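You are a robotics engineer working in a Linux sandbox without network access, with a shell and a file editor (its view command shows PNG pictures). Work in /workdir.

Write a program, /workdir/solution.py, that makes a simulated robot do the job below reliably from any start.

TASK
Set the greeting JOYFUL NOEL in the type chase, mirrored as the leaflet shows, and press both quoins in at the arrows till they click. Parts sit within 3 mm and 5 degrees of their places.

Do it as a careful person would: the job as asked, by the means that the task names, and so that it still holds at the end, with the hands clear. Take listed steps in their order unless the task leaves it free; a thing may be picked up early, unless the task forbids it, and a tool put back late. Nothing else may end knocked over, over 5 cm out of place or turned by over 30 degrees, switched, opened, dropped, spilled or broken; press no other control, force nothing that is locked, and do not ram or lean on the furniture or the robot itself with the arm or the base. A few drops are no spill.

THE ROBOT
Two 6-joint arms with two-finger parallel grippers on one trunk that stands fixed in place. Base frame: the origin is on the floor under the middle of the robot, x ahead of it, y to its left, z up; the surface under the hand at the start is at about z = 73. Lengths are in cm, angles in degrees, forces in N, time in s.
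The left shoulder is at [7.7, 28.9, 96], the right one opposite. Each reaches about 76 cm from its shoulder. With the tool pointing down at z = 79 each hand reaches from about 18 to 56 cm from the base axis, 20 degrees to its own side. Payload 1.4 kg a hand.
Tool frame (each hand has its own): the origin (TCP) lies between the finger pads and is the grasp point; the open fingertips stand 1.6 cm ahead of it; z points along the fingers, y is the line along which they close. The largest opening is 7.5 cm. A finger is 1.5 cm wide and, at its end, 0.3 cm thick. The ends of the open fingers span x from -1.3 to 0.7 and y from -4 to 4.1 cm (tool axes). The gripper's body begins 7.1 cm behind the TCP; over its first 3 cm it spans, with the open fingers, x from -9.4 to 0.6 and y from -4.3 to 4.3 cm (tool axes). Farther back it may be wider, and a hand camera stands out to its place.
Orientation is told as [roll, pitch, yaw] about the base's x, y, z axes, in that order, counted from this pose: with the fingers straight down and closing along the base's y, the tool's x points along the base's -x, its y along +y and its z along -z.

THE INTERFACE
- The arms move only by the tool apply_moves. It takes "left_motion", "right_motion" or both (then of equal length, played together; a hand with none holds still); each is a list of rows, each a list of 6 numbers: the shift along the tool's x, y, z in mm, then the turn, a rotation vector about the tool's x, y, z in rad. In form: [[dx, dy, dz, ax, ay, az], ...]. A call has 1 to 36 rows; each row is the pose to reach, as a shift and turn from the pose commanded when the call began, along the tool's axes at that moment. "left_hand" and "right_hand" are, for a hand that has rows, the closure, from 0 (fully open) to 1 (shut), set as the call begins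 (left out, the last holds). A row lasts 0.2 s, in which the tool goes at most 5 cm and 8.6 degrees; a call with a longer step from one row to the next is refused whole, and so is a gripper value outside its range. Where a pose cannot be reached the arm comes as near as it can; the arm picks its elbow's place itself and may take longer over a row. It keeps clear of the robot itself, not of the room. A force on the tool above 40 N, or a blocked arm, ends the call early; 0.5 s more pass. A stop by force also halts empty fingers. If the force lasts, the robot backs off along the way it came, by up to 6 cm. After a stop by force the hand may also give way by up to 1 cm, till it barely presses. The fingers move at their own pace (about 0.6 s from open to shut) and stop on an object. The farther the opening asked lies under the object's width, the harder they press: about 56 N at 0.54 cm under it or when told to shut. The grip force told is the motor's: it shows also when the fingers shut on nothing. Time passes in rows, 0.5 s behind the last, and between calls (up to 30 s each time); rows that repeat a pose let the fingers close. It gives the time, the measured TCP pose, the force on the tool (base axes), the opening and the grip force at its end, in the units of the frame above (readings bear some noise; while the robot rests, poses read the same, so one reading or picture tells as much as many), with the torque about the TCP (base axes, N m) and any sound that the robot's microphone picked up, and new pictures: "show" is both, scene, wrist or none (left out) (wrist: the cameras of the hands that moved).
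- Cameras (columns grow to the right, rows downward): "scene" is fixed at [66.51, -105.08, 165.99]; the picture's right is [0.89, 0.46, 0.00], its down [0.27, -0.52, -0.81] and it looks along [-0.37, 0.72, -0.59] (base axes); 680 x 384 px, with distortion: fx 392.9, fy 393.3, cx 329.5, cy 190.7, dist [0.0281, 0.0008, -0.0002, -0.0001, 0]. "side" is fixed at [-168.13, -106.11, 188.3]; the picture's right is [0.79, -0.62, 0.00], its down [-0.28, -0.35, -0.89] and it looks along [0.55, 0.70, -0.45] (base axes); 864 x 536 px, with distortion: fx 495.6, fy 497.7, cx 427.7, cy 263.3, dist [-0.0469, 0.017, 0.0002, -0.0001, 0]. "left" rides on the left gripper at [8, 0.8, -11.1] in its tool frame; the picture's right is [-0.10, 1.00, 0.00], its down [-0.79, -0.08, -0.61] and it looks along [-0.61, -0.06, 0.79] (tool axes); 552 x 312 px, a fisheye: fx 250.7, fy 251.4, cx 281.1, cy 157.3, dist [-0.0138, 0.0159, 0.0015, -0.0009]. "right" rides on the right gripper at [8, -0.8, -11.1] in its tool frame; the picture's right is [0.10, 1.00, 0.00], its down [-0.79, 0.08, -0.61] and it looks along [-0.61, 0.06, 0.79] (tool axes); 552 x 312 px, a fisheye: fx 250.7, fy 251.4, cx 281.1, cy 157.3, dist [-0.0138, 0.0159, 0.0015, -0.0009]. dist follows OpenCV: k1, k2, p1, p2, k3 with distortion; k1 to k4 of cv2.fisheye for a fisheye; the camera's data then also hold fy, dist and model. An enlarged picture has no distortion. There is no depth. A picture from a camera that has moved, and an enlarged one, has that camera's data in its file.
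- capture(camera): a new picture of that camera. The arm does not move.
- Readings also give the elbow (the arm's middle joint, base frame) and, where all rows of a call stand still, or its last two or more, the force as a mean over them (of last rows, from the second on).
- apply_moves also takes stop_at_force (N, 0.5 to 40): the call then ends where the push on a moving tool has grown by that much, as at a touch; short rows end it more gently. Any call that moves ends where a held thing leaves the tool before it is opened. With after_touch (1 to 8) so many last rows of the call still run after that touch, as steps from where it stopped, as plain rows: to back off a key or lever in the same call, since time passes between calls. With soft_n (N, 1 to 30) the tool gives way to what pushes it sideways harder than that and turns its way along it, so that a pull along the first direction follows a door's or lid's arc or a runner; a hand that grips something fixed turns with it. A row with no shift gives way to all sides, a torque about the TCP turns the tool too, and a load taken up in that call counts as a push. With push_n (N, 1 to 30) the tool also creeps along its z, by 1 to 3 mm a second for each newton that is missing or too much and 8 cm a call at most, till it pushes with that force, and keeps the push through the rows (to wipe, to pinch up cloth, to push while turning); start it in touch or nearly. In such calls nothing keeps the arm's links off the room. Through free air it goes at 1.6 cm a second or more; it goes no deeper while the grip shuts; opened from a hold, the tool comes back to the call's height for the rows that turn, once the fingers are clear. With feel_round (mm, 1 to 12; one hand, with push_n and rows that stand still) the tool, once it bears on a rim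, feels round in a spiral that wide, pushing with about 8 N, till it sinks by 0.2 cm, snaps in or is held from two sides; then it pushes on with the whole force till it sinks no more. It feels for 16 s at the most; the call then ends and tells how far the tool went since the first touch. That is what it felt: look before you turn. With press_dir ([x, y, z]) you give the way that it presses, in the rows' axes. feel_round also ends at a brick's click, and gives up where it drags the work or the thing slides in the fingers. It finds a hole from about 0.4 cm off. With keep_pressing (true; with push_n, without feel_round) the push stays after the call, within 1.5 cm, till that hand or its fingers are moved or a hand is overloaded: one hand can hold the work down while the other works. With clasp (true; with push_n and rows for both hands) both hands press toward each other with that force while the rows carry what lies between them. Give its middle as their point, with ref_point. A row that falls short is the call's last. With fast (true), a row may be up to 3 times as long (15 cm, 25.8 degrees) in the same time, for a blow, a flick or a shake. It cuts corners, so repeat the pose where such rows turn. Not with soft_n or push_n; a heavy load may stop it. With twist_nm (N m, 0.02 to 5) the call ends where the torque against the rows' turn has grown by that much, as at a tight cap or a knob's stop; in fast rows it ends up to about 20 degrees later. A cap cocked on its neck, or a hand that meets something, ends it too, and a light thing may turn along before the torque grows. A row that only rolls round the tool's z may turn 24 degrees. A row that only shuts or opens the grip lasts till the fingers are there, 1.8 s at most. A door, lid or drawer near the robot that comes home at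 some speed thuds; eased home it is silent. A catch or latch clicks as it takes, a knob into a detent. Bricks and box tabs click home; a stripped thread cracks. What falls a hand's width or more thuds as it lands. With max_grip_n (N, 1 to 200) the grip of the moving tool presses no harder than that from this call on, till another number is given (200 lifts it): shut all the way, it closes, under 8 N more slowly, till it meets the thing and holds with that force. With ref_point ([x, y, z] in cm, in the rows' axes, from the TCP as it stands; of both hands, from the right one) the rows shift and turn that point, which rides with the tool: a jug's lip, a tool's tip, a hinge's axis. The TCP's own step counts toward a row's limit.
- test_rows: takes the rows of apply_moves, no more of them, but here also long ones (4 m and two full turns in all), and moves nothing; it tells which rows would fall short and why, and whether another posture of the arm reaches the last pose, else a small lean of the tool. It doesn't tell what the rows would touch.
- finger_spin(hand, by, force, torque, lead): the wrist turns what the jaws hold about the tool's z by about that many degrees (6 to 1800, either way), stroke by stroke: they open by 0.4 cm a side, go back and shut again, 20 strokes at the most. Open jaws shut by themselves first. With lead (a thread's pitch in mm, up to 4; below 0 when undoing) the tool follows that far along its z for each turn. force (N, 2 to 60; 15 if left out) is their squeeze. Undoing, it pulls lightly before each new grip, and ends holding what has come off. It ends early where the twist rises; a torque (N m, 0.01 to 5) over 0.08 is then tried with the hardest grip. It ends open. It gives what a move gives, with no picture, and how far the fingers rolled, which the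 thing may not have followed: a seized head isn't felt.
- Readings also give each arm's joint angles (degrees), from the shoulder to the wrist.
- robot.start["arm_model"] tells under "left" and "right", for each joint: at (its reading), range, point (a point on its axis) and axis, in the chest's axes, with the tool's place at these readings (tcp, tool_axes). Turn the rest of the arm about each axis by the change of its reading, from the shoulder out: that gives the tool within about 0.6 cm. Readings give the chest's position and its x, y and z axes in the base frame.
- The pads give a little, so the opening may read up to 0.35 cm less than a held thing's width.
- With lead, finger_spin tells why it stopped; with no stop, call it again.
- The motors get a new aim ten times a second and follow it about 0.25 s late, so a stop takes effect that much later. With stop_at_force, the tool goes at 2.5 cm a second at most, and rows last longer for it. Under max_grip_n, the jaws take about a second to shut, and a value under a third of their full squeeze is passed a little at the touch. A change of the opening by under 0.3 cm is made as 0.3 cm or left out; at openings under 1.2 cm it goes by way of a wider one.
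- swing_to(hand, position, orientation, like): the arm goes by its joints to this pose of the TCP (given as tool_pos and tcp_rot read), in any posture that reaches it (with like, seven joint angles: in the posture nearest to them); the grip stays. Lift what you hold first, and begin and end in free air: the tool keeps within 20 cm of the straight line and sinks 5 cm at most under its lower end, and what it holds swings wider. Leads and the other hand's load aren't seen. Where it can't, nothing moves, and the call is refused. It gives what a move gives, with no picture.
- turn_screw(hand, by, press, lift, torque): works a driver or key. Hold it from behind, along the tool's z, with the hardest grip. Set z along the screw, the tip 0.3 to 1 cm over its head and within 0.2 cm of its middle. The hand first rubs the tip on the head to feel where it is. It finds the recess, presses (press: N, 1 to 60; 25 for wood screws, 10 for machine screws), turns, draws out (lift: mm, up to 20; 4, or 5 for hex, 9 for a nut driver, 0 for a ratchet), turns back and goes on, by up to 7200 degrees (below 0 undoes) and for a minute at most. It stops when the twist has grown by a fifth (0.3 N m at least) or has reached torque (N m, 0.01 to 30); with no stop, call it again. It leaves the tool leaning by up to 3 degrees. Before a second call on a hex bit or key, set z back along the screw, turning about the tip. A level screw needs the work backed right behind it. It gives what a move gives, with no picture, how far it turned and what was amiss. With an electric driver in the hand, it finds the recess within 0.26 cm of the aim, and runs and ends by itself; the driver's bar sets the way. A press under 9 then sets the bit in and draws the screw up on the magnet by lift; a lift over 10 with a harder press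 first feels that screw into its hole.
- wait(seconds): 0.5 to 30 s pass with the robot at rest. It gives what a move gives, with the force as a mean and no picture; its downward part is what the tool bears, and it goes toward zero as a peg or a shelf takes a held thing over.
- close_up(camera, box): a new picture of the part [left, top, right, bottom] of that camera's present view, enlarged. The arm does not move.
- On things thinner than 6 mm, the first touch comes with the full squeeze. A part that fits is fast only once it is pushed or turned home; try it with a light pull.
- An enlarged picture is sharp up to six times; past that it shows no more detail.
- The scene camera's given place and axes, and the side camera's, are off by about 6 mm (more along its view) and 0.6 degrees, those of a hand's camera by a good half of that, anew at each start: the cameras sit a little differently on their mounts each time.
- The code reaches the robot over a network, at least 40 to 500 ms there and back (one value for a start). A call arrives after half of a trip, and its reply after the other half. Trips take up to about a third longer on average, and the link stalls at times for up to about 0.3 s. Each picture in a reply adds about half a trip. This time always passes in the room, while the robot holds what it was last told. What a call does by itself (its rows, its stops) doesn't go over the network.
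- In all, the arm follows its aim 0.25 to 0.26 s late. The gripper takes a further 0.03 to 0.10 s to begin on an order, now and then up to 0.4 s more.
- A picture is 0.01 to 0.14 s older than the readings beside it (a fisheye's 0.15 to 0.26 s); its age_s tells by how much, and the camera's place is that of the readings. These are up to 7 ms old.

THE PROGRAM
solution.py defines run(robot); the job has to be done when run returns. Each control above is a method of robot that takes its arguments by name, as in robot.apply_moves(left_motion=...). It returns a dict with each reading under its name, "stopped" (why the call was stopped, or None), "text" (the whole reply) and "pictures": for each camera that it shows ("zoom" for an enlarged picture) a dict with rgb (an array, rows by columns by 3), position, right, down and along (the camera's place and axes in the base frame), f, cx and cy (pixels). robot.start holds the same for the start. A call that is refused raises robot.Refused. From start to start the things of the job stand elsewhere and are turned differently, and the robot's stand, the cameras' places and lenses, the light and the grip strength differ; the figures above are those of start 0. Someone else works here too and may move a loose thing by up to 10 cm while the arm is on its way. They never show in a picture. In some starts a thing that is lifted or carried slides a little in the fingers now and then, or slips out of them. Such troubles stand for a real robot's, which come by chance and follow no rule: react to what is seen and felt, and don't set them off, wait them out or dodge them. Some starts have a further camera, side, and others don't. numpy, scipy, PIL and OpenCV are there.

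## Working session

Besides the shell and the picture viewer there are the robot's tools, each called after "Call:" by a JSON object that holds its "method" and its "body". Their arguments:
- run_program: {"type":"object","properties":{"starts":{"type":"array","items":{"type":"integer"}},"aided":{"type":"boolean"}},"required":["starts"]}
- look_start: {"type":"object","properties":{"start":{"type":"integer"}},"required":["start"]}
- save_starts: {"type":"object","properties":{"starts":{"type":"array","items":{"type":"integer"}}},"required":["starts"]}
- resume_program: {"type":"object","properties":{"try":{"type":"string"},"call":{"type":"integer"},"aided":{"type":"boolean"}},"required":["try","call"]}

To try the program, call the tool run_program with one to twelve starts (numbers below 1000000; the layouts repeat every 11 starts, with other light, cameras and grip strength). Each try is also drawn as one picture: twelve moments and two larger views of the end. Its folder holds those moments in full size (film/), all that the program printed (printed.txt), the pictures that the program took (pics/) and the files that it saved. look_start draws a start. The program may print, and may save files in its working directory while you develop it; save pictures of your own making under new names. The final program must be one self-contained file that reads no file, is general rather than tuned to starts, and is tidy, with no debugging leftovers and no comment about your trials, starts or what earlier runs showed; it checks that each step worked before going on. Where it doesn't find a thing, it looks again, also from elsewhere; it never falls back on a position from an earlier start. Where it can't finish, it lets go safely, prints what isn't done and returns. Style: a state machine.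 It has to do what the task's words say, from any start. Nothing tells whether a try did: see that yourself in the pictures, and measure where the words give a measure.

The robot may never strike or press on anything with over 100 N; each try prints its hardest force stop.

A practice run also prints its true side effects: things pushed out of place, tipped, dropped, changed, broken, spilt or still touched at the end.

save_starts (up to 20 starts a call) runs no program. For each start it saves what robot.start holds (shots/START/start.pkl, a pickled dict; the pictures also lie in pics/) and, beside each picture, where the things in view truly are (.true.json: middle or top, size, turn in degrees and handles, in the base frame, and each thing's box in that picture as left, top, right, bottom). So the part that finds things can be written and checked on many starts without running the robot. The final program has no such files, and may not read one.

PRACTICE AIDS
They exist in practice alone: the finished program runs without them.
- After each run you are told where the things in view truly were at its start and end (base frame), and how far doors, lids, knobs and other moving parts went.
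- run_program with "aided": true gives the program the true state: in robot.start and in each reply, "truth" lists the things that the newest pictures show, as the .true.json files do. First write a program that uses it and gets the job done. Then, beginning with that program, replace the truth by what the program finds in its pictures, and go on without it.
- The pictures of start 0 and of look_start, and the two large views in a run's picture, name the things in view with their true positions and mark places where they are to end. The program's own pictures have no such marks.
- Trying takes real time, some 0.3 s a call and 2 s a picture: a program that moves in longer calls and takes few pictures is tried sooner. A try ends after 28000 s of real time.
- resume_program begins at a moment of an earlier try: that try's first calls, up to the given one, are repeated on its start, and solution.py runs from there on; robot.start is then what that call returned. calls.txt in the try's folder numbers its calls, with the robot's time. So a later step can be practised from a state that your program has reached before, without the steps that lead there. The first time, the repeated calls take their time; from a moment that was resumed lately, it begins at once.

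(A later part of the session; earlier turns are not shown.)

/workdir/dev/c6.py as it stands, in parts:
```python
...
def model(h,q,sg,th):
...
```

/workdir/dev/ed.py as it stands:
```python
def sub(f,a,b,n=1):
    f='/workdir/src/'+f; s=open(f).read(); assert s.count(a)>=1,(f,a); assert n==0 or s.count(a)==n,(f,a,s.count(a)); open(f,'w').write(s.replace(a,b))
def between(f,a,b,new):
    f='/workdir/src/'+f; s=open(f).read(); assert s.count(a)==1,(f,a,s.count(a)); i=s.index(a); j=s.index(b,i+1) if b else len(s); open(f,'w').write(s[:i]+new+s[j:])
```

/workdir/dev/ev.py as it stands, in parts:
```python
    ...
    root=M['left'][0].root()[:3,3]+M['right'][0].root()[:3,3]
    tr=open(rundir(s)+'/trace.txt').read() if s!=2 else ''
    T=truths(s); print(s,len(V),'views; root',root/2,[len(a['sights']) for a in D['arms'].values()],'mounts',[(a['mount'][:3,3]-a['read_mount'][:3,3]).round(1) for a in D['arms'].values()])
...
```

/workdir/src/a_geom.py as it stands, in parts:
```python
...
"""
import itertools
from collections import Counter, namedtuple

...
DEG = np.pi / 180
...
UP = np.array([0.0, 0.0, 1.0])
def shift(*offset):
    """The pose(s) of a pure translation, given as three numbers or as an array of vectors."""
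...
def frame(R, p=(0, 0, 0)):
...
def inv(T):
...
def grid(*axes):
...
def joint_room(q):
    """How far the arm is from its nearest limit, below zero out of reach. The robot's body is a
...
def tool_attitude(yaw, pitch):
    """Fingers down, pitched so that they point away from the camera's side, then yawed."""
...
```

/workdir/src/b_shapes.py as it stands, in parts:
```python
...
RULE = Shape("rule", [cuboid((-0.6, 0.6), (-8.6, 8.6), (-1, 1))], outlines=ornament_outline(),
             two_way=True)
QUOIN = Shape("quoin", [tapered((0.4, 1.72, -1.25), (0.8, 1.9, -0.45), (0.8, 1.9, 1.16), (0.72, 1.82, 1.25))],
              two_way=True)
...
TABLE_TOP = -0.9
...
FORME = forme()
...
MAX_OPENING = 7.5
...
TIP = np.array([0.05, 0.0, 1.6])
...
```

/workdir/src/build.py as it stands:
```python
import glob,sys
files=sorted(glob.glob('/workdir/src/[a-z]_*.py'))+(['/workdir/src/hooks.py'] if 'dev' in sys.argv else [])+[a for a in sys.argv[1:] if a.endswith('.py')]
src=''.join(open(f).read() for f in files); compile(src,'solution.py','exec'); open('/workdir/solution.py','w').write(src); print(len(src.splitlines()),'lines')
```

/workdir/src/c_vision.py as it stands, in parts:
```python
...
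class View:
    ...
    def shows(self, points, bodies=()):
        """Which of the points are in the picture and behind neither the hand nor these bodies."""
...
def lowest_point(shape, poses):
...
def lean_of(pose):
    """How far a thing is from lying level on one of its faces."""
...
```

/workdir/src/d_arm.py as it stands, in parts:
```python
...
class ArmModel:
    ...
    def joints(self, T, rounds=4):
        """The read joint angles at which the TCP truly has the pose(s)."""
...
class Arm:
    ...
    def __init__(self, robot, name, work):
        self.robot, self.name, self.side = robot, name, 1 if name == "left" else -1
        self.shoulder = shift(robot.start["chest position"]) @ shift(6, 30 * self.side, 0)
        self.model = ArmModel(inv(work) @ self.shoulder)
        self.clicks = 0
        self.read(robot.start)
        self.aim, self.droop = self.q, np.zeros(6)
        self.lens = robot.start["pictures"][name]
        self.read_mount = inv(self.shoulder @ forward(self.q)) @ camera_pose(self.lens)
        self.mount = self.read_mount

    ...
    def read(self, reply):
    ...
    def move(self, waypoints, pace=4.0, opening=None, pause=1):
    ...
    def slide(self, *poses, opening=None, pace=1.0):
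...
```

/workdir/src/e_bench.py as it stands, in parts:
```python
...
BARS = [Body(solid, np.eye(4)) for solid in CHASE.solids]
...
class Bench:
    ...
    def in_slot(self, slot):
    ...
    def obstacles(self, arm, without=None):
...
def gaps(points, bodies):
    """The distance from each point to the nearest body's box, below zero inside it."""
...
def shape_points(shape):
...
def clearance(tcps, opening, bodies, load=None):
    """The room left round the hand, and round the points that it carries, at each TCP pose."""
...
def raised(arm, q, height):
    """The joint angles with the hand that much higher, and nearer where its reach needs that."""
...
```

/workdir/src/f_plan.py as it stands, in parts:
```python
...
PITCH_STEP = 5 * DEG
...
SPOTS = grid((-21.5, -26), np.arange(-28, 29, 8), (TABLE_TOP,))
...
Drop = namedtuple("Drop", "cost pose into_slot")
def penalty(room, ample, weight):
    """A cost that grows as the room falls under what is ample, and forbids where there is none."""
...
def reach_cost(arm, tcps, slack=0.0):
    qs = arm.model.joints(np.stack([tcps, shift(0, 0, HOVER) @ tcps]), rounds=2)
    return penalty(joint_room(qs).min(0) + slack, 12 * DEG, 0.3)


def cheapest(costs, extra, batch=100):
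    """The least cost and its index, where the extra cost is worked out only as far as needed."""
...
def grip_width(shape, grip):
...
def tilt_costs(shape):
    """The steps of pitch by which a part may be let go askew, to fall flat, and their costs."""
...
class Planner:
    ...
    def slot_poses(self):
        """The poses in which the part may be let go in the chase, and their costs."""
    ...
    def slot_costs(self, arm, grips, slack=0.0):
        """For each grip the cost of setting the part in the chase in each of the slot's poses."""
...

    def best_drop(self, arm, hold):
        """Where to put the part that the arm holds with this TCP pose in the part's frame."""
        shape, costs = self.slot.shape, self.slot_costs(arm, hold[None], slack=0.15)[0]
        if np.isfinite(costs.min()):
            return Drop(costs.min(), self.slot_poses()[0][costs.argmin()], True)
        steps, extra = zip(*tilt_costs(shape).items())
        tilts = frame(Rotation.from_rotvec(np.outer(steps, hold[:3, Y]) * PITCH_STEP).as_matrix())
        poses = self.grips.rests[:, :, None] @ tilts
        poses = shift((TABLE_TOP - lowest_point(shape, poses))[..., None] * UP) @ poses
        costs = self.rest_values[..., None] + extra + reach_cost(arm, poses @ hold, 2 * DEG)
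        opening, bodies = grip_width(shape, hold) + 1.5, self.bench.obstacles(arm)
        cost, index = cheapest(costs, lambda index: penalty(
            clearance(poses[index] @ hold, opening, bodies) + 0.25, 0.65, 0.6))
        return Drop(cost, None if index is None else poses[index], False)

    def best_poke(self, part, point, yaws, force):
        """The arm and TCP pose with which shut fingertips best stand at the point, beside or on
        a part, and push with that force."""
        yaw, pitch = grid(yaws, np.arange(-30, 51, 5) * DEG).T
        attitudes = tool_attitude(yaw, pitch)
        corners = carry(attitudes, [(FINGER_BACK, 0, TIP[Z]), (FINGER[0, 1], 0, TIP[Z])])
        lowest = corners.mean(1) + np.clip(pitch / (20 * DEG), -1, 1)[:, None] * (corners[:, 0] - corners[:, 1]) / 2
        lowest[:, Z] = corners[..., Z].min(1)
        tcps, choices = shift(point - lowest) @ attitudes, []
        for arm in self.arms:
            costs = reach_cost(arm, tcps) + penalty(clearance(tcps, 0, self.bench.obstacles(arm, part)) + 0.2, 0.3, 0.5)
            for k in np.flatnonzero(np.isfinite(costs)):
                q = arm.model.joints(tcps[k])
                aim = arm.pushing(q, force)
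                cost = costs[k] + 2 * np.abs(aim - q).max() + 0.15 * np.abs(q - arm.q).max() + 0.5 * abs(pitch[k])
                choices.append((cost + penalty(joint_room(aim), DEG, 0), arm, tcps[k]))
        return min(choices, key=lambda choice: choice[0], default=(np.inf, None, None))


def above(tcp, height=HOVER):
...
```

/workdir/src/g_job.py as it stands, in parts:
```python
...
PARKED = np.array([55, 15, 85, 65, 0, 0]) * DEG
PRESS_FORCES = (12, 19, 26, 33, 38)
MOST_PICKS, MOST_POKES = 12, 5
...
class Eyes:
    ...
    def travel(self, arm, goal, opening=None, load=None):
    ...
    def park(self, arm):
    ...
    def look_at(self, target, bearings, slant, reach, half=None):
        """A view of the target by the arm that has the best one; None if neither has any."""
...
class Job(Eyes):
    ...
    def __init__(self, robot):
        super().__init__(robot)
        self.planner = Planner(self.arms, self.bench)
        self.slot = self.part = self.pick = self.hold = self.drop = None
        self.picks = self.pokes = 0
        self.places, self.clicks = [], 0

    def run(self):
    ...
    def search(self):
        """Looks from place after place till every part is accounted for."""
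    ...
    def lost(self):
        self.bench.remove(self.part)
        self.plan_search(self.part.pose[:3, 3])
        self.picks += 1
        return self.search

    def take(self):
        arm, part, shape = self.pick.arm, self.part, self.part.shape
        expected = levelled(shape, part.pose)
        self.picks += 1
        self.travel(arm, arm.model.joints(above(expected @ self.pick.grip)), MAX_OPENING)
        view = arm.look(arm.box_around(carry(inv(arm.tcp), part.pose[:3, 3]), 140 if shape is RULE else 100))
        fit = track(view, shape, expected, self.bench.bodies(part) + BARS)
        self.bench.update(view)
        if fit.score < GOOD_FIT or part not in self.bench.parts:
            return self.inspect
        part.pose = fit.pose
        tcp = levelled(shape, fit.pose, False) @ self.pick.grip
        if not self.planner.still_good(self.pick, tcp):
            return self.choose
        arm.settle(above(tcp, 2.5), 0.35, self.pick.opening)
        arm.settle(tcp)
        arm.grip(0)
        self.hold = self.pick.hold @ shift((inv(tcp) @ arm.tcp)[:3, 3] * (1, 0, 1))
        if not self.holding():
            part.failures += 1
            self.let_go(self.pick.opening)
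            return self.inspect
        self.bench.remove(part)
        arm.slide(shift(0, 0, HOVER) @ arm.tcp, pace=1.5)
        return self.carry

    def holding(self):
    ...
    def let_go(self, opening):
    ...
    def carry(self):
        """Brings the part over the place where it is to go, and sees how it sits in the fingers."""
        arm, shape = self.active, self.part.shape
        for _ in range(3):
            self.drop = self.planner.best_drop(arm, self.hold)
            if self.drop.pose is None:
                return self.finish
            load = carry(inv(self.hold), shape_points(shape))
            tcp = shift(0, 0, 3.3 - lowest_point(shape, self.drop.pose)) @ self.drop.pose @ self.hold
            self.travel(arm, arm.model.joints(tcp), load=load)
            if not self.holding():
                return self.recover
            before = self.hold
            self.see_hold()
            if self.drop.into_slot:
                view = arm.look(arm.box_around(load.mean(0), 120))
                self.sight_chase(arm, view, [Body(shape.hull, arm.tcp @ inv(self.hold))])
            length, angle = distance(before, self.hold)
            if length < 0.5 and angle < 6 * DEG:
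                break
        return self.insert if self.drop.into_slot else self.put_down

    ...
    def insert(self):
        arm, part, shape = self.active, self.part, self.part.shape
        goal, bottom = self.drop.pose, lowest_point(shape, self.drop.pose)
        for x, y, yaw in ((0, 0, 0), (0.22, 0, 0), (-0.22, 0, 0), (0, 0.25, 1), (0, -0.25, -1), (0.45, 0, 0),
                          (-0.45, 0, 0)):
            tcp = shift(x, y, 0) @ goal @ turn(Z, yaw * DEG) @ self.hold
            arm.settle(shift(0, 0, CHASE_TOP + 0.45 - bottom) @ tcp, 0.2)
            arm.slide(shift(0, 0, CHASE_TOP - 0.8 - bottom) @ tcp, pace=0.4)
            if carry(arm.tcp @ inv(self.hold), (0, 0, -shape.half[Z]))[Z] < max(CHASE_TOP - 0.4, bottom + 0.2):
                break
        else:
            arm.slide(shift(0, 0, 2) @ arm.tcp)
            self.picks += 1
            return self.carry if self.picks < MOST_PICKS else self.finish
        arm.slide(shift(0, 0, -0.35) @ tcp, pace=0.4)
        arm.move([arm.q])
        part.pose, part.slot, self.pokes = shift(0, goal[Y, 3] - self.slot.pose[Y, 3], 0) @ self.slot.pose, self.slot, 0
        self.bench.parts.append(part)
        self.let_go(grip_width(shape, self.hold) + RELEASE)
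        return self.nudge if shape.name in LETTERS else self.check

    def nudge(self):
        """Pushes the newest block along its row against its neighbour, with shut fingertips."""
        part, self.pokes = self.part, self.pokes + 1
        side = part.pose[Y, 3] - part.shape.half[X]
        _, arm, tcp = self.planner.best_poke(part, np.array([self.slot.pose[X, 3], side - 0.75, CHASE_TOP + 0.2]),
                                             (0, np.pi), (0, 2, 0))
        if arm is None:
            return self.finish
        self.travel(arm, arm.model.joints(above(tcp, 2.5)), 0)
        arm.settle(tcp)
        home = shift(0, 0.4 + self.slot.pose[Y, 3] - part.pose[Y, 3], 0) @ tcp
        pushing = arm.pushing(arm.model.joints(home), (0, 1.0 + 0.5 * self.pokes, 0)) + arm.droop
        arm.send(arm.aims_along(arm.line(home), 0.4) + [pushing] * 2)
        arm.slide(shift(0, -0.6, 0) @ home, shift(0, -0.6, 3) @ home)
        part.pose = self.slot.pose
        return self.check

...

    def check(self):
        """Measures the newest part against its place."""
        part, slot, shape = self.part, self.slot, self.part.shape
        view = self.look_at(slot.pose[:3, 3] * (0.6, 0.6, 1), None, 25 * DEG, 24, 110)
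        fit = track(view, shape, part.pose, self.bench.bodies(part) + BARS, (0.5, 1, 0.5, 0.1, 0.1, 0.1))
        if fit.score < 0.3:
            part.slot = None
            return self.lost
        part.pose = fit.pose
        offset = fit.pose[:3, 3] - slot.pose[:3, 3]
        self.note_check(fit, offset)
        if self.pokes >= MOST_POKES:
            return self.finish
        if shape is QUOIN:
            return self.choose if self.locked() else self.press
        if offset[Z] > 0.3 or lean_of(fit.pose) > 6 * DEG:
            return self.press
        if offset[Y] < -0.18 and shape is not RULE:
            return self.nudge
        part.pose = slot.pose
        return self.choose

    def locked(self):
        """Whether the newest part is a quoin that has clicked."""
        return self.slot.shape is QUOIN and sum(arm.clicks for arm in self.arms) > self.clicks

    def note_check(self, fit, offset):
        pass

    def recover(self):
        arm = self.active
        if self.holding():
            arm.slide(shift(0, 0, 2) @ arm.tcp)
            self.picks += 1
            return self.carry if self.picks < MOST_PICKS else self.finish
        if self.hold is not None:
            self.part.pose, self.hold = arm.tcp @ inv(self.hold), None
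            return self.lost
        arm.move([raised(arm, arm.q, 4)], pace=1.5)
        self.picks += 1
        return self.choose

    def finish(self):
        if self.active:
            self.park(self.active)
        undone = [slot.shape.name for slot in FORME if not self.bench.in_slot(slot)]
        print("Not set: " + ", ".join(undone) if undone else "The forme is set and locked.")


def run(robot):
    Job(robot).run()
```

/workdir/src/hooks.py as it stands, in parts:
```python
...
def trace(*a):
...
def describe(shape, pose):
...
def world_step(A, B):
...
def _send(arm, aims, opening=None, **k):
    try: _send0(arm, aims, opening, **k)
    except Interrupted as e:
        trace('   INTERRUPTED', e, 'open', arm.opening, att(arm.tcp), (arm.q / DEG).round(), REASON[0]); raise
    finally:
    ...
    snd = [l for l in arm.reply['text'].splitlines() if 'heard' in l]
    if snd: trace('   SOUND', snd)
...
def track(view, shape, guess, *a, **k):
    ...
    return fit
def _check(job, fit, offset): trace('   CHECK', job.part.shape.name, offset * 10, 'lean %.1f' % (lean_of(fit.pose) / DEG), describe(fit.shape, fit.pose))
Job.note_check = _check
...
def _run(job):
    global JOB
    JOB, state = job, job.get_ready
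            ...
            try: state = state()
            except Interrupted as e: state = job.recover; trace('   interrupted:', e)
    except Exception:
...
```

View /workdir/dev/m.png

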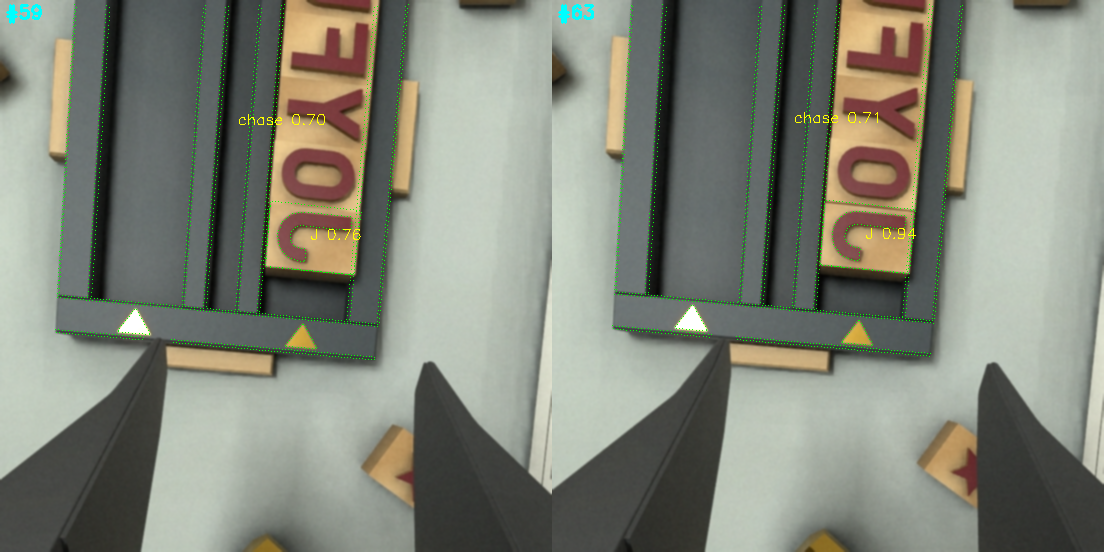

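```bash
cd /workdir && cp -r src src_bak2 && python - <<'EOF'
exec(open('dev/ed.py').read())
sub('d_arm.py','self.aim, self.droop = self.q, np.zeros(6)','self.aim, self.droop, self.shunned = self.q, np.zeros(6), []')
sub('f_plan.py','''    return penalty(joint_room(qs).min(0) + slack, 12 * DEG, 0.3)
''','''    shunned = sum(np.abs(qs[0] - q).max(-1) < 12 * DEG for q in arm.shunned)
    return penalty(joint_room(qs).min(0) + slack, 12 * DEG, 0.3) + 0.6 * shunned
''')
between('f_plan.py','    def best_drop(','    def best_poke','''    def best_drop(self, arm, hold, into_slot=True):
        """Where to put the part that the arm holds with this TCP pose in the part's frame: in
        its slot, else on a face that suits the next pick, else anyhow."""
        shape, costs = self.slot.shape, self.slot_costs(arm, hold[None], slack=0.15)[0]
        if into_slot and np.isfinite(costs.min()):
            return Drop(costs.min(), self.slot_poses()[0][costs.argmin()], True)
        steps, extra = zip(*tilt_costs(shape).items())
        tilts = frame(Rotation.from_rotvec(np.outer(steps, hold[:3, Y]) * PITCH_STEP).as_matrix())
        drop = self.table_drop(arm, hold, self.grips.rests[:, :, None] @ tilts,
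                               np.minimum(self.rest_values, 12)[..., None] + extra)
        if drop.pose is None:
            attitudes = tool_attitude(*grid(np.arange(0, 360, 30), np.arange(-30, 51, 5)).T * DEG) @ inv(hold)
            poses = shift(SPOTS)[:, None] @ frame(attitudes[:, :3, :3])
            drop = self.table_drop(arm, hold, poses, 5 * lean_of(poses) - poses[..., Z, Z], 1.5)
        return drop

    def table_drop(self, arm, hold, poses, costs, most_fall=0.0):
        shape = self.slot.shape
        poses = shift((TABLE_TOP - lowest_point(shape, poses))[..., None] * UP) @ poses
        fall = np.clip(TABLE_TOP + 0.8 - carry(poses @ hold, TIP)[..., Z], 0, most_fall)
        poses = shift(fall[..., None] * UP) @ poses
        opening, bodies = grip_width(shape, hold) + 1.5, self.bench.obstacles(arm)

        def room_costs(index):
            around = gaps(carry(poses[index], shape_points(shape)), self.bench.bodies()).min(-1)
            hand = clearance(poses[index] @ hold, opening, bodies)
            return penalty(hand + 0.25, 0.65, 0.6) + penalty(around - 1, 1, 0.2)

        cost, index = cheapest(costs + fall + reach_cost(arm, poses @ hold, 2 * DEG), room_costs)
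        return Drop(cost, None if index is None else poses[index], False)

''')
between('g_job.py','    def check(self):','    def locked','''    def measure(self, view, part):
        """The pose of a part in the chase, whose walls fix its x; None if it doesn't show there."""
        fit = track(view, part.shape, part.pose, self.bench.bodies(part) + BARS, SET_DOUBT)
        ray = fit.pose[:3, 3] - view.eye[:3, 3]
        along = (part.slot.pose[X, 3] - fit.pose[X, 3]) / max(ray[X], 5)
        return shift(along * ray) @ fit.pose if fit.score > 0.3 else None

    def check(self):
        """Measures the newest part against its place, from the near side so that its height shows."""
        part, slot, shape = self.part, self.slot, self.part.shape
        if self.locked():
            part.pose = slot.pose
            return self.choose
        view = self.look_at(slot.pose[:3, 3] * (0.8, 0.7, 1), [0.0], 45 * DEG, 24, 100)
        pose = view and self.measure(view, part)
        if pose is None:
            return self.reject
        part.pose, (_, short, proud), lean = pose, (pose - slot.pose)[:3, 3] * (1, -1, 1), lean_of(pose)
        self.note_check(pose)
        if self.pokes >= MOST_POKES:
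            return self.reject
        if shape is QUOIN:
            return self.press if proud < 0.9 and lean < 15 * DEG else self.reject
        if proud > 0.25 or lean > 5 * DEG:
            return self.reject if self.pressed else self.press
        if short > 0.15 and shape is not RULE:
            return self.nudge
        part.pose = slot.pose
        return self.choose

    def reject(self):
        """Counts the newest part as loose again, so that it is taken out and set anew."""
        self.part.slot = None
        return self.inspect

''')
sub('g_job.py','def note_check(self, fit, offset):','def note_check(self, pose):')
sub('hooks.py',"def _check(job, fit, offset): trace('   CHECK', job.part.shape.name, offset * 10, 'lean %.1f' % (lean_of(fit.pose) / DEG), describe(fit.shape, fit.pose))","def _check(job, pose): trace('   CHECK', job.part.shape.name, world_step(job.slot.pose, pose)[:5], 'lean %.1f' % (lean_of(pose) / DEG))")
sub('g_job.py','PRESS_FORCES =','SET_DOUBT = (0.05, 1, 0.5, 0.1, 0.1, 0.03)\nPRESS_FORCES =')
sub('g_job.py','''        part, self.pokes = self.part, self.pokes + 1
        forces''','''        part, self.pokes, self.pressed = self.part, self.pokes + 1, True
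        forces''')
sub('g_job.py','''        self.picks = self.pokes = 0
''','''        self.picks = self.pokes = self.setbacks = 0
        self.pressed = False
''')
sub('g_job.py','''        part.pose, part.slot, self.pokes = shift(0, goal[Y, 3] - self.slot.pose[Y, 3], 0) @ self.slot.pose, self.slot, 0
''','''        part.pose, part.slot = shift(0, goal[Y, 3] - self.slot.pose[Y, 3], 0) @ self.slot.pose, self.slot
        self.pokes, self.pressed = 0, False
''')
sub('g_job.py','''            arm.slide(shift(0, 0, 2) @ arm.tcp)
            self.picks += 1
            return self.carry if self.picks < MOST_PICKS else self.finish
        arm.slide(shift(0, 0, -0.35)''','''            arm.slide(shift(0, 0, 2) @ arm.tcp)
            self.setbacks += 1
            return self.carry
        arm.slide(shift(0, 0, -0.35)''')
sub('g_job.py','''        self.picks += 1
        self.travel(arm, arm.model.joints(above(expected''','''        self.picks, self.setbacks = self.picks + 1, 0
        self.travel(arm, arm.model.joints(above(expected''')
sub('g_job.py','''            self.drop = self.planner.best_drop(arm, self.hold)
            if self.drop.pose is None:''','''            self.drop = self.planner.best_drop(arm, self.hold, self.setbacks < 2)
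            if self.drop.pose is None or self.setbacks > 6:''')
sub('g_job.py','''            part.failures += 1
''','''            part.failures += 1
            arm.shunned.append(arm.q)
''')
between('g_job.py','    def recover(self):','def run(robot)','''    def recover(self):
        """Gets clear after a motion was cut short or a part left the fingers."""
        arm = self.active
        self.picks += not self.holding()
        self.setbacks += 1
        if self.hold is not None and not self.holding():
            self.part.pose, self.hold = arm.tcp @ inv(self.hold), None
            return self.lost
        if self.picks + self.setbacks > 2 * MOST_PICKS:
            return self.finish
        arm.shunned.append(arm.q)
        arm.move([raised(arm, arm.q, 3)], pace=1.5)
        if self.holding():
            return self.carry
        return self.check if self.part and self.part.slot else self.choose

    def finish(self):
        arm = self.active
        with contextlib.suppress(Interrupted):
            if self.holding():
                self.lower()
                self.let_go(min(arm.opening + 1, MAX_OPENING))
        with contextlib.suppress(Interrupted):
            if arm:
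                self.park(arm)
        undone = [slot.shape.name for slot in FORME if not self.bench.in_slot(slot)]
        print("Not set: " + ", ".join(undone) if undone else "The forme is set and locked.")

    def lower(self):
        """Brings the held part straight down to whatever lies under it."""
        arm = self.active
        tcps = shift(np.outer(np.arange(0, 30, 0.2), -UP)) @ arm.tcp
        load = carry(inv(self.hold), shape_points(self.part.shape))
        free = clearance(tcps, arm.opening, self.bench.obstacles(arm), load) > 0
        arm.slide(tcps[np.argmin(free & (joint_room(arm.model.joints(tcps)) > 0))])


''')
sub('a_geom.py','import itertools\n','import contextlib\nimport itertools\n')
EOF
python src/build.py dev
cat > dev/sum.py <<'EOF'
# sum.py RUN : one-line-per-event digest of anything unusual
import sys,glob,re
for d in sorted(glob.glob(f'/workdir/runs/{sys.argv[1]}*')):
    L=open(d+'/trace.txt').read().splitlines(); out=[]; hops=0; n=0; cur=''; chk=[]
    for i,l in enumerate(L):
        w=l.split()
        if not w: continue
        if w[0]=='TAKE': n+=1; cur=w[3].split('(')[0]
        if w[0]=='INSERT':
            k=0
            for m in L[i+1:]:
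                if not m.startswith(' '): break
                k+=m.strip().startswith('settle')
            if k>1: out.append(f'{cur}:{k}hops{w[2]}')
        if w[0] in('LOST','RECOVER','REJECT','FINISH') or w[0]=='PRESS' and cur!='quoin' or w[0]=='SEARCH' and '[]' not in l: out.append(w[0]+w[2]+(''.join(w[3:]) if w[0]=='SEARCH' else ':'+cur))
        if w[0]=='INTERRUPTED' or w[0]=='interrupted:': out.append(' '.join(w[:6]))
        if w[0]=='SOUND' and 'snap' not in l: out.append(l.strip())
        if w[0]=='held':
            v=[float(x) for x in re.findall(r'-?\d+\.\d*',l[l.index('['):])]; s=float(w[3][1:])
            if max(abs(v[0]),abs(v[2]))>4 or abs(v[4])>4 or s<3: out.append(f'held{w[1]}:{w[2]} s{s:.0f}({v[0]:.0f},{v[2]:.0f},{v[4]:.0f})')
        if w[0]=='CHECK' and l.startswith(' '):
            v=[float(x) for x in re.findall(r'-?\d+\.\d*',l[l.index('['):])]
            if w[1]!='quoin': chk.append(v)
            else: out.append('q(%.0f,%.0f)'%(v[2],v[5]))
        if 'Error' in l: out.append(l)
    print(d.split('/')[-1],n,'picks;',L[-1][4:30],'| chk |y|%.1f z%.1f..%.1f lean%.1f |'%(max(abs(v[1]) for v in chk),min(v[2] for v in chk),max(v[2] for v in chk),max(v[5] for v in chk)) if chk else '',' '.join(out))
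EOF
python dev/sum.py 024
```

```text
1984 lines
024_start0 8 picks; real 466 s, 63 pictures, 2 | chk |y|3.5 z-0.3..1.0 lean7.4 | L:3hops#29 U:3hops#33 held#36:F s7(3,-1,6) held#47:O s4(1,1,12) J:3hops#58 PRESS#59:J PRESS#60:J PRESS#61:J PRESS#62:J FINISH#63:J
024_start5 20 picks; real 899 s, 103 pictures,  | chk |y|1.0 z-1.0..2.6 lean7.5 | U:3hops#38 held#41:F s12(-0,0,6) interrupted: out of reach RECOVER#42:F J:3hops#58 q(1,-8) q(4,-7) rule:2hops#70 N:3hops#90 q(-3,-8) q(-4,-8) FINISH#103:quoin
```

Call:
{"method": "run_program", "body": {"starts": [12,13,14,15]}}

```text
start 12: the program ran to its end; ended at 1205 s after 569 calls; force stops 0; side effects: none; picture: runs/025_start12/film.png
truly, at the start (base frame, cm): letter j type block middle [39.0, 3.8, 74.9], turned -52.0 degrees; letter o type block middle [45.1, -10.5, 75.1], turned -178.0 degrees; letter y type block middle [46.9, 21.1, 75.1], turned -87.0 degrees; letter f type block middle [54.6, -22.7, 75.1], turned -29.0 degrees; letter u type block middle [46.1, -21.9, 75.1], turned 65.0 degrees; letter l type block middle [42.0, 12.5, 75.1], turned -62.0 degrees; star type block middle [38.4, -28.4, 74.6], turned 0.0 degrees; letter n type block middle [42.1, -2.4, 75.1], turned -118.0 degrees; letter o type block middle [62.1, -35.7, 74.7], turned 28.0 degrees; letter e type block middle [43.6, 31.2, 74.7], turned 163.0 degrees; letter l type block middle [63.2, -22.0, 75.1], turned -108.0 degrees; star type block middle [69.8, 24.2, 75.1], turned -110.0 degrees; ornament rule middle [57.8, 27.2, 75.1], turned -64.0 degrees; brass quoin middle [66.6, -9.9, 74.7], turned -162.0 degrees; brass quoin middle [66.4, -27.9, 74.7], turned 109.0 degrees; type chase middle [54.7, -2.0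, 74.7], turned -90.0 degrees
truly, at the end (base frame, cm): letter j type block middle [58.4, -7.5, 75.6], turned -90.0 degrees; letter o type block middle [51.1, -2.3, 75.6], turned -90.0 degrees; letter y type block middle [58.4, -2.3, 75.6], turned -90.0 degrees; letter f type block middle [58.3, 0.2, 75.6], turned -90.0 degrees; letter u type block middle [58.4, 2.8, 75.6], turned -90.0 degrees; letter l type block middle [58.4, 5.4, 75.6], turned -90.0 degrees; star type block middle [51.1, -7.5, 75.6], turned -90.0 degrees; letter n type block middle [51.1, -4.9, 75.6], turned -90.0 degrees; letter o type block middle [58.4, -4.9, 75.6], turned 90.0 degrees; letter e type block middle [51.1, 0.2, 75.6], turned -90.0 degrees; letter l type block middle [51.1, 2.8, 75.6], turned -90.0 degrees; star type block middle [51.1, 5.4, 75.6], turned -90.0 degrees; ornament rule middle [54.8, -1.9, 75.6], turned -90.0 degrees; brass quoin middle [58.4, -9.8, 75.7], turned -90.0 degrees; brass quoin middle [51.1, -9.8, 75.7], turned -90.0 degrees
The forme is set and locked.

start 13: the program ran to its end; ended at 1342 s after 764 calls; force stops 0; side effects: none; picture: runs/025_start13/film.png
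truly, at the start (base frame, cm): letter j type block middle [39.2, 12.8, 75.0], turned 122.0 degrees; letter o type block middle [47.7, -27.2, 75.1], turned -140.0 degrees; letter y type block middle [41.5, 6.2, 75.1], turned 162.0 degrees; letter f type block middle [55.4, -32.9, 75.1], turned 160.0 degrees; letter u type block middle [49.2, -15.7, 75.1], turned 124.0 degrees; letter l type block middle [65.6, 22.9, 75.1], turned 167.0 degrees; star type block middle [38.6, -13.8, 74.8], turned -119.0 degrees; letter n type block middle [39.8, 27.4, 75.1], turned 48.0 degrees; letter o type block middle [66.5, -26.1, 75.1], turned -100.0 degrees; letter e type block middle [52.4, 11.7, 75.1], turned 115.0 degrees; letter l type block middle [36.9, -1.5, 74.3], turned 179.0 degrees; star type block middle [46.7, 21.3, 75.1], turned -96.0 degrees; ornament rule middle [65.3, 9.8, 75.1], turned -90.0 degrees; brass quoin middle [64.1, -16.5, 74.7], turned -90.0 degrees; brass quoin middle [64.1, -31.9, 74.7], turned 118.0 degrees
truly, at the end (base frame, cm): letter j type block middle [58.4, -7.5, 75.6], turned -90.0 degrees; letter o type block middle [58.4, -5.0, 75.6], turned -90.0 degrees; letter y type block middle [58.4, -2.4, 75.6], turned -90.0 degrees; letter f type block middle [58.4, 0.2, 75.6], turned -90.0 degrees; letter u type block middle [58.4, 2.8, 75.6], turned -90.0 degrees; letter l type block middle [51.1, 2.8, 75.6], turned -90.0 degrees; star type block middle [51.1, -7.5, 75.6], turned -90.0 degrees; letter n type block middle [51.1, -5.0, 75.6], turned 90.0 degrees; letter o type block middle [51.1, -2.4, 75.6], turned -90.0 degrees; letter e type block middle [51.1, 0.2, 75.6], turned -90.0 degrees; letter l type block middle [58.4, 5.4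, 75.6], turned -90.0 degrees; star type block middle [51.1, 5.4, 75.6], turned -90.0 degrees; ornament rule middle [54.7, -1.9, 75.6], turned -90.0 degrees; brass quoin middle [58.4, -9.8, 75.7], turned -90.0 degrees; brass quoin middle [51.1, -9.8, 75.7], turned -89.0 degrees
The forme is set and locked.

start 14: the program ran to its end; ended at 596 s after 357 calls; force stops 0; side effects: none; picture: runs/025_start14/film.png
truly, at the start (base frame, cm): letter j type block middle [47.1, 23.8, 75.1], turned -82.0 degrees; letter o type block middle [49.0, -18.9, 75.1], turned 30.0 degrees; letter y type block middle [43.0, 11.4, 75.1], turned -9.0 degrees; letter f type block middle [48.6, -25.1, 75.1], turned -71.0 degrees; letter u type block middle [66.2, -2.9, 75.1], turned 36.0 degrees; letter l type block middle [65.1, 26.8, 75.1], turned -176.0 degrees; star type block middle [43.3, -8.2, 75.1], turned -43.0 degrees; letter n type block middle [40.0, 30.4, 75.1], turned 111.0 degrees; letter o type block middle [41.9, -25.1, 75.1], turned 48.0 degrees; letter e type block middle [43.0, 3.2, 75.1], turned -31.0 degrees; letter l type block middle [58.5, -27.8, 75.1], turned 104.0 degrees; star type block middle [47.6, 35.8, 74.9], turned 168.0 degrees; ornament rule middle [60.7, 25.5, 75.1], turned -90.0 degrees; brass quoin middle [66.0, -13.6, 74.7], turned 58.0 degrees; brass quoin middle [64.0, -27.5, 74.7], turned 170.0 degrees; type chase middle [54.7, 3.0, 74.7], turned -90.0 degrees
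truly, at the end (base frame, cm): letter j type block middle [58.4, -3.4, 75.6], turned -90.0 degrees; letter o type block middle [49.0, -18.9, 75.1], turned 30.0 degrees; letter y type block middle [58.4, 2.7, 75.6], turned -90.0 degrees; letter f type block middle [58.4, 5.3, 75.6], turned -90.0 degrees; letter u type block middle [58.4, 7.8, 75.6], turned -90.0 degrees; letter l type block middle [65.1, 26.8, 75.1], turned -176.0 degrees; star type block middle [43.3, -8.2, 75.1], turned -43.0 degrees; letter n type block middle [40.0, 30.4, 75.1], turned 111.0 degrees; letter o type block middle [58.4, 0.1, 75.6], turned 90.0 degrees; letter e type block middle [43.0, 3.2, 75.1], turned -31.0 degrees; letter l type block middle [58.4, 10.4, 75.6], turned -90.0 degrees; star type block middle [47.6, 35.8, 74.8], turned 169.0 degrees; ornament rule middle [60.7, 25.5, 75.1], turned -90.0 degrees; brass quoin middle [66.0, -13.6, 74.7], turned 58.0 degrees; brass quoin middle [64.0, -27.5, 74.7], turned 170.0 degrees
Not set: J, quoin, rule, star, L, E, O, N, star, quoin

start 15: the program ran to its end; ended at 1213 s after 683 calls; force stops 0; side effects: none; picture: runs/025_start15/film.png
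truly, at the start (base frame, cm): letter j type block middle [51.0, 32.7, 74.3], turned 95.0 degrees; letter o type block middle [41.3, -14.1, 75.1], turned 90.0 degrees; letter y type block middle [43.0, 15.4, 75.1], turned 73.0 degrees; letter f type block middle [66.0, -21.4, 75.1], turned -157.0 degrees; letter u type block middle [38.9, -25.1, 74.9], turned -125.0 degrees; letter l type block middle [65.7, -4.8, 75.1], turned -144.0 degrees; star type block middle [55.4, -15.2, 75.1], turned -96.0 degrees; letter n type block middle [49.1, 23.1, 75.1], turned -56.0 degrees; letter o type block middle [43.1, -31.4, 75.1], turned 127.0 degrees; letter e type block middle [55.2, 13.0, 75.1], turned 23.0 degrees; letter l type block middle [39.9, -2.1, 75.1], turned -21.0 degrees; star type block middle [43.9, 4.4, 75.1], turned -40.0 degrees; ornament rule middle [60.7, 20.5, 75.1], turned -90.0 degrees; brass quoin middle [57.8, -23.0, 74.7], turned 148.0 degrees; brass quoin middle [58.1, -33.6, 74.7], turned -74.0 degrees
truly, at the end (base frame, cm): letter j type block middle [58.4, -7.5, 75.6], turned -90.0 degrees; letter o type block middle [58.4, -4.9, 75.6], turned 90.0 degrees; letter y type block middle [58.4, -2.3, 75.6], turned -90.0 degrees; letter f type block middle [58.4, 0.2, 75.6], turned -90.0 degrees; letter u type block middle [58.4, 2.8, 75.6], turned -90.0 degrees; letter l type block middle [51.1, 2.8, 75.6], turned -90.0 degrees; star type block middle [51.1, -7.5, 75.6], turned -90.0 degrees; letter n type block middle [51.1, -4.9, 75.6], turned -90.0 degrees; letter o type block middle [51.1, -2.3, 75.6], turned 90.0 degrees; letter e type block middle [51.1, 0.2, 75.6], turned -90.0 degrees; letter l type block middle [58.4, 5.4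, 75.6], turned -90.0 degrees; star type block middle [51.1, 5.4, 75.6], turned -90.0 degrees; ornament rule middle [54.6, -2.0, 75.6], turned -90.0 degrees; brass quoin middle [51.0, -9.8, 75.7], turned -90.0 degrees; brass quoin middle [58.3, -9.8, 75.7], turned -90.0 degrees
The forme is set and locked.
```

```bash
cd /workdir && python dev/sum.py 025; tail -22 runs/025_start14/trace.txt | cut -c1-170
```

```text
025_start12 20 picks; real 1165 s, 104 pictures, | chk |y|0.9 z-0.3..1.4 lean1.3 | Y:7hops#45 LOST#58:quoin q(1,3) L:7hops#77 E:3hops#83 star:2hops#95 q(0,0) q(1,1) FINISH#104:quoin
025_start13 25 picks; real 1276 s, 159 pictures, | chk |y|5.8 z0.1..1.0 lean2.2 | SEARCH#28['L','rule'] L:3hops#74 LOST#77:U LOST#78:U Y:7hops#93 J:3hops#103 q(5,1) q(-0,1) held#115:rule s4(-4,-1,-1) rule:7hops#116 q(1,3) FINISH#159:quoin
025_start14 10 picks; real 602 s, 68 pictures, 2 | chk |y|2.4 z-0.5..0.1 lean1.0 | F:7hops#46 F:3hops#48 Y:7hops#52 Y:7hops#54 O:7hops#62 interrupted: out of reach RECOVER#66:J REJECT#67:J FINISH#68:J
025_start15 21 picks; real 1263 s, 121 pictures, | chk |y|5.5 z-11.4..1.3 lean2.2 | F:2hops#39 q(1,0) rule:7hops#66 N:5hops#91 LOST#98:star LOST#99:star held#104:quoin s8(0,-1,6) held#106:quoin s7(-2,2,-6) q(1,0) q(1,1) q(1,1) q(1,0) q(1,0) q(1,0) REJECT#114:quoin q(1,1) q(1,0) FINISH#121:quoin
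   track #63 O s0.98 v0.61 [-0.01  0.48  0.14  0.   -0.29  0.19]
   CHECK O [ 0.    0.48  0.13  0.   -0.29] lean 0.3
TAKE t553 #63 J(-6.86,20.70,0.99|-82 t3) left 1.7 (-7.6,20.6,0.8 y8 p37 r-1) open 4.8
   track #64 J s0.73 v1.00 [ 0.35 -0.74 -2.21  0.5  -0.23 -0.24]
   grip 0.00 -> 2.49 53.4
CARRY t571 #64 
   held #65 J s5.8 [ 0.47 -0.11  0.67 -0.04 -2.9   0.16]
   learn #66 l s0.76 v0.32 [-5.    1.03  2.77 -0.6   1.66 -0.55] -> [-4.41  1.62  2.65 -0.66  1.58 -0.66]
INSERT t574 #66 J(3.66,-6.48,1.55|-90 t0) (3.0,-6.5,1.6 y0 p32 r-0) cost 0.2
   settle 2 [ 0.6   0.32 -0.82  0.06 -0.35 -0.02] droop [ 0.05  0.4  -1.12  0.82  0.09 -0.04]
   slide [ 1.54  0.63  1.98 -0.05 -0.16  0.04] part z 2.00
   slide [ 0.84 -0.71  4.99 -0.05 -0.27 -0.07] part z 1.71
   grip 3.10 -> 3.09 0.0
   interrupted: out of reach
RECOVER t582 #66 
CHECK t584 #66 
   track #67 J s0.00 v0.78 [ 0.04  0.09  2.22  2.3  -0.62  0.1 ]
REJECT t586 #67 
INSPECT t586 #67 J(3.66,-6.48,1.55|-90 t0) 0.84
   learn #68 l s0.62 v0.36 [ 1.08 -0.07 -0.98 -0.75  1.6  -0.16] -> [-0.09  0.26 -0.15 -0.83  1.56 -0.18]
FINISH t590 #68 
END real 602 s, 68 pictures, 259 moves
```

```bash
cd /workdir && cat > dev/seg.py <<'EOF'
# seg.py RUN from_pic to_pic [grep]
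import sys,glob,re
d=sorted(glob.glob(f'/workdir/runs/{sys.argv[1]}*'))[-1]; a,b=int(sys.argv[2]),int(sys.argv[3]); n=0
for l in open(d+'/trace.txt'):
    m=re.match(r'[A-Z_]+ t\d+ #(\d+)',l)
    if m: n=int(m.group(1))
    if a<=n<=b and (len(sys.argv)<5 or re.search(sys.argv[4],l)): print(re.sub(r' +',' ',re.sub(r' droop.*','',l.rstrip()))[:150])
EOF
python dev/seg.py 025_start12 43 45; python dev/seg.py 025_start14 44 47 | head -40
```

```text
CARRY t368 #43
 held #44 Y s4.9 [ 0.77 -0.17 -0.4 -0.12 0.9 0.01]
 learn #45 l s0.94 v0.37 [-3.96 0.4 1.99 0.02 0.77 -0.11] -> [-3.24 0.88 1.88 0.02 0.72 -0.06]
INSERT t372 #45 Y(3.66,-1.28,1.55|-90 t0) (2.9,-1.3,1.3 y-0 p36 r-0) cost 0.2
 settle 2 [0.26 1.59 0.96 0.11 0.12 0.17]
 slide [ 2.17 -1.51 7.62 -0.37 -0.75 0.15] part z 2.58
 settle 1 [-0.41 1.47 -1.58 0.2 -0.07 0.18]
 slide [ 2.58 -1.18 7.62 -0.33 -0.79 0.16] part z 2.58
 settle 2 [ 0.24 -0.14 1.54 0.18 -0.18 -0.18]
 slide [ 1.6 0.3 6.22 -0.02 -0.32 0.1 ] part z 2.43
 settle 2 [-0.25 -0.19 0.72 -0.04 0.07 0.05]
 slide [ 2.97 -1.54 8.12 -0.32 -0.46 0.06] part z 2.62
 settle 1 [ 0.34 -0.47 2.01 0.06 -0.01 0.37]
 slide [ 3.14 -1.47 7.79 -0.59 -0.93 0.28] part z 2.61
 settle 1 [-0.51 -0.25 -0.77 0.11 0.03 -0.08]
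 slide [ 2.05 -2.28 7.77 -0.36 -0.62 -0.04] part z 2.59
 settle 1 [-0.36 0.37 -0.32 -0.02 -0.14 0. ]
 slide [ 1.19 -0.52 2.57 -0.32 -0.49 0.06] part z 2.07
 slide [ 1.59 -1.03 3.82 -0.34 -0.52 0.05] part z 1.60
 grip 3.10 -> 3.09 0.1
NUDGE t412 #45
CHECK t421 #45
 learn #46 l s0.95 v0.51 [-0.31 -0. 0.34 0.07 -0.09 0.08] -> [-0.13 0.06 0.17 0.04 -0.09 0.05]
 track #46 Y s0.94 v0.65 [-0.08 0.25 0.3 0.06 -0.17 -0.14]
 CHECK Y [ 0. 0.25 0.23 0.06 -0.17] lean 0.2
CARRY t306 #44
 held #45 F s6.7 [-0.04 0.26 0.04 0.04 0.09 0.12]
 learn #46 r s0.84 v0.45 [ 0.52 -0.49 -1.56 -0.04 -0.07 -0.17] -> [ 0.26 -0.26 -0.17 -0.01 -0.08 -0.07]
INSERT t309 #46 F(3.66,1.32,1.55|-90 t0) (3.2,1.3,1.6 y0 p45 r-0) cost 0.3
 settle 2 [-0.02 0.01 -1.41 0.04 0.2 0.06]
 slide [-0.59 2.63 5.69 0.01 -0.36 -0.01] part z 2.38
 settle 2 [-1.21 0.49 -1.7 -0.14 0.28 -0.05]
 slide [ 3.26 3.03 7.83 0.56 -0.81 -0.04] part z 2.61
 settle 1 [-0.38 -0.98 -2.3 -0.24 0.12 0.12]
 slide [ 0.52 0.32 4.77 0.12 -0.24 0.13] part z 2.28
 settle 1 [-0.64 -1.06 -1.94 -0.07 0.52 -0.27]
 slide [-0.28 -0.62 5.54 -0.11 -0.37 -0.08] part z 2.36
 settle 1 [-0.52 -0.5 -1.04 -0.23 0.16 0.31]
 slide [ 0.63 1.66 7.29 0.29 -0.34 0.27] part z 2.54
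 settle 1 [-0.6 -0.23 -1.5 0.05 0.29 -0.04]
 slide [ 3.22 2.41 7.9 0.4 -0.89 -0.18] part z 2.61
 settle 2 [ 0.06 -0.83 1.18 0.08 0.05 0.16]
 slide [ 1.09 0.85 4.69 0.49 -0.69 0.08] part z 2.29
CARRY t337 #46
 held #47 F s6.9 [-0.01 0.02 -0.02 -0.03 -0.1 -0.1 ]
 learn #48 r s0.88 v0.42 [ 0. -0.41 -0.33 -0.13 0.02 -0.27] -> [ 0.01 -0.21 -0.18 -0.11 0. -0.22]
```

```bash
cd /workdir && python dev/seg.py 025_start15 103 125 | grep -v "settle\|learn"
```

```text
CARRY t1000 #103
 held #104 quoin s8.3 [ 0.28 0.66 -1.1 -0.11 6.27 0.02]
 held #106 quoin s6.9 [-2.13 -0.46 1.64 -0.05 -6.06 -0.04]
 held #107 quoin s8.9 [-0.03 0.06 -0.02 -0.01 -0.21 -0.01]
INSERT t1016 #108 quoin(-3.66,-7.81,2.55|90 t0) (-3.6,-7.9,2.3 y90 p55 r-0) cost 0.6
 slide [ 0.87 0.21 3.25 -0.1 -0.09 -0.08] part z 2.37
 slide [ 1.1 -0.34 2.11 0.12 -0.22 -0.17] part z 2.41
 grip 4.30 -> 4.29 0.1
CHECK t1027 #108
 track #109 quoin s0.71 v0.82 [-0.08 0.71 1.14 0.46 0.13 1.49]
 CHECK quoin [0. 0.7 1.04 0.46 0.13] lean 0.5
PRESS t1031 #109
CHECK t1050 #109
 track #110 quoin s0.71 v0.94 [-0.03 -0.92 0.13 -1.17 -0.01 -1.61]
 CHECK quoin [ 0. -0.22 1.13 -0.71 0.12] lean 0.7
PRESS t1052 #110
CHECK t1071 #110
 track #111 quoin s0.77 v0.93 [-0.03 -0.03 -0.26 -0.39 -0.08 -0.06]
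 CHECK quoin [ 0. -0.26 0.83 -1.1 0.05] lean 1.1
PRESS t1073 #111
CHECK t1092 #111
 track #112 quoin s0.65 v0.94 [-0.03 0.01 0.5 0.65 0.09 0.01]
 CHECK quoin [ 0. -0.25 1.29 -0.45 0.14] lean 0.5
PRESS t1094 #112
CHECK t1112 #112
 track #113 quoin s0.64 v0.94 [-0.03 -0.28 -0.08 0.18 -0.04 0.1 ]
 CHECK quoin [ 0. -0.54 1.18 -0.27 0.09] lean 0.3
PRESS t1115 #113
CHECK t1133 #113
 track #114 quoin s0.77 v0.94 [-0.01 0.16 0.09 -0.26 -0.05 0.21]
 CHECK quoin [ 0. -0.38 1.25 -0.53 0.04] lean 0.5
REJECT t1136 #114
INSPECT t1136 #114 quoin(-3.66,-7.85,1.92|-90 t1) 0.98
TAKE t1138 #115 quoin(-3.63,-7.96,1.78|-90 t10) right 2.3 (-3.7,-8.2,2.4 y90 p0 r-10) open 7.2
 track #116 quoin s0.79 v1.00 [-1.3 0.61 1.91 -1.88 11.1 0.2 ]
TAKE t1146 #116 quoin(-3.76,-7.90,1.97|-89 t2) right 1.9 (-3.8,-8.1,2.0 y91 p-2 r1) open 5.0
 track #117 quoin s0.85 v0.86 [ 0.5 -1.51 -0.56 0.67 0.33 -0.43]
 grip 0.00 -> 3.70 53.0
CARRY t1158 #117
 held #118 quoin s11.6 [-1.77 -0.11 1.46 -0.09 0.57 0.11]
INSERT t1159 #119 quoin(-3.66,-7.81,2.30|-90 t0) (-3.7,-8.1,2.6 y90 p1 r-0) cost 0.0
 slide [-0.87 -0.14 -1.67 -0.24 -0.16 0.23] part z 1.88
 slide [-0.54 -0.51 -0.81 -0.24 -0.16 0.13] part z 1.87
 grip 4.30 -> 4.29 0.0
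CHECK t1170 #119
 track #120 quoin s0.67 v0.94 [-0.01 -0.06 1.24 -0.79 -0.05 -0.06]
 CHECK quoin [ 0. -0.06 1.22 -0.79 -0.05] lean 0.8
PRESS t1174 #120
CHECK t1194 #120
 track #121 quoin s0.72 v0.93 [-0.09 -0.35 -0.31 0.59 -0.03 0.15]
 CHECK quoin [ 0. -0.43 0.81 -0.2 -0.08] lean 0.2
PRESS t1196 #121
 SOUND ['heard: snap']
CHECK t1209 #121
FINISH t1209 #121
END real 1263 s, 121 pictures, 505 moves
```

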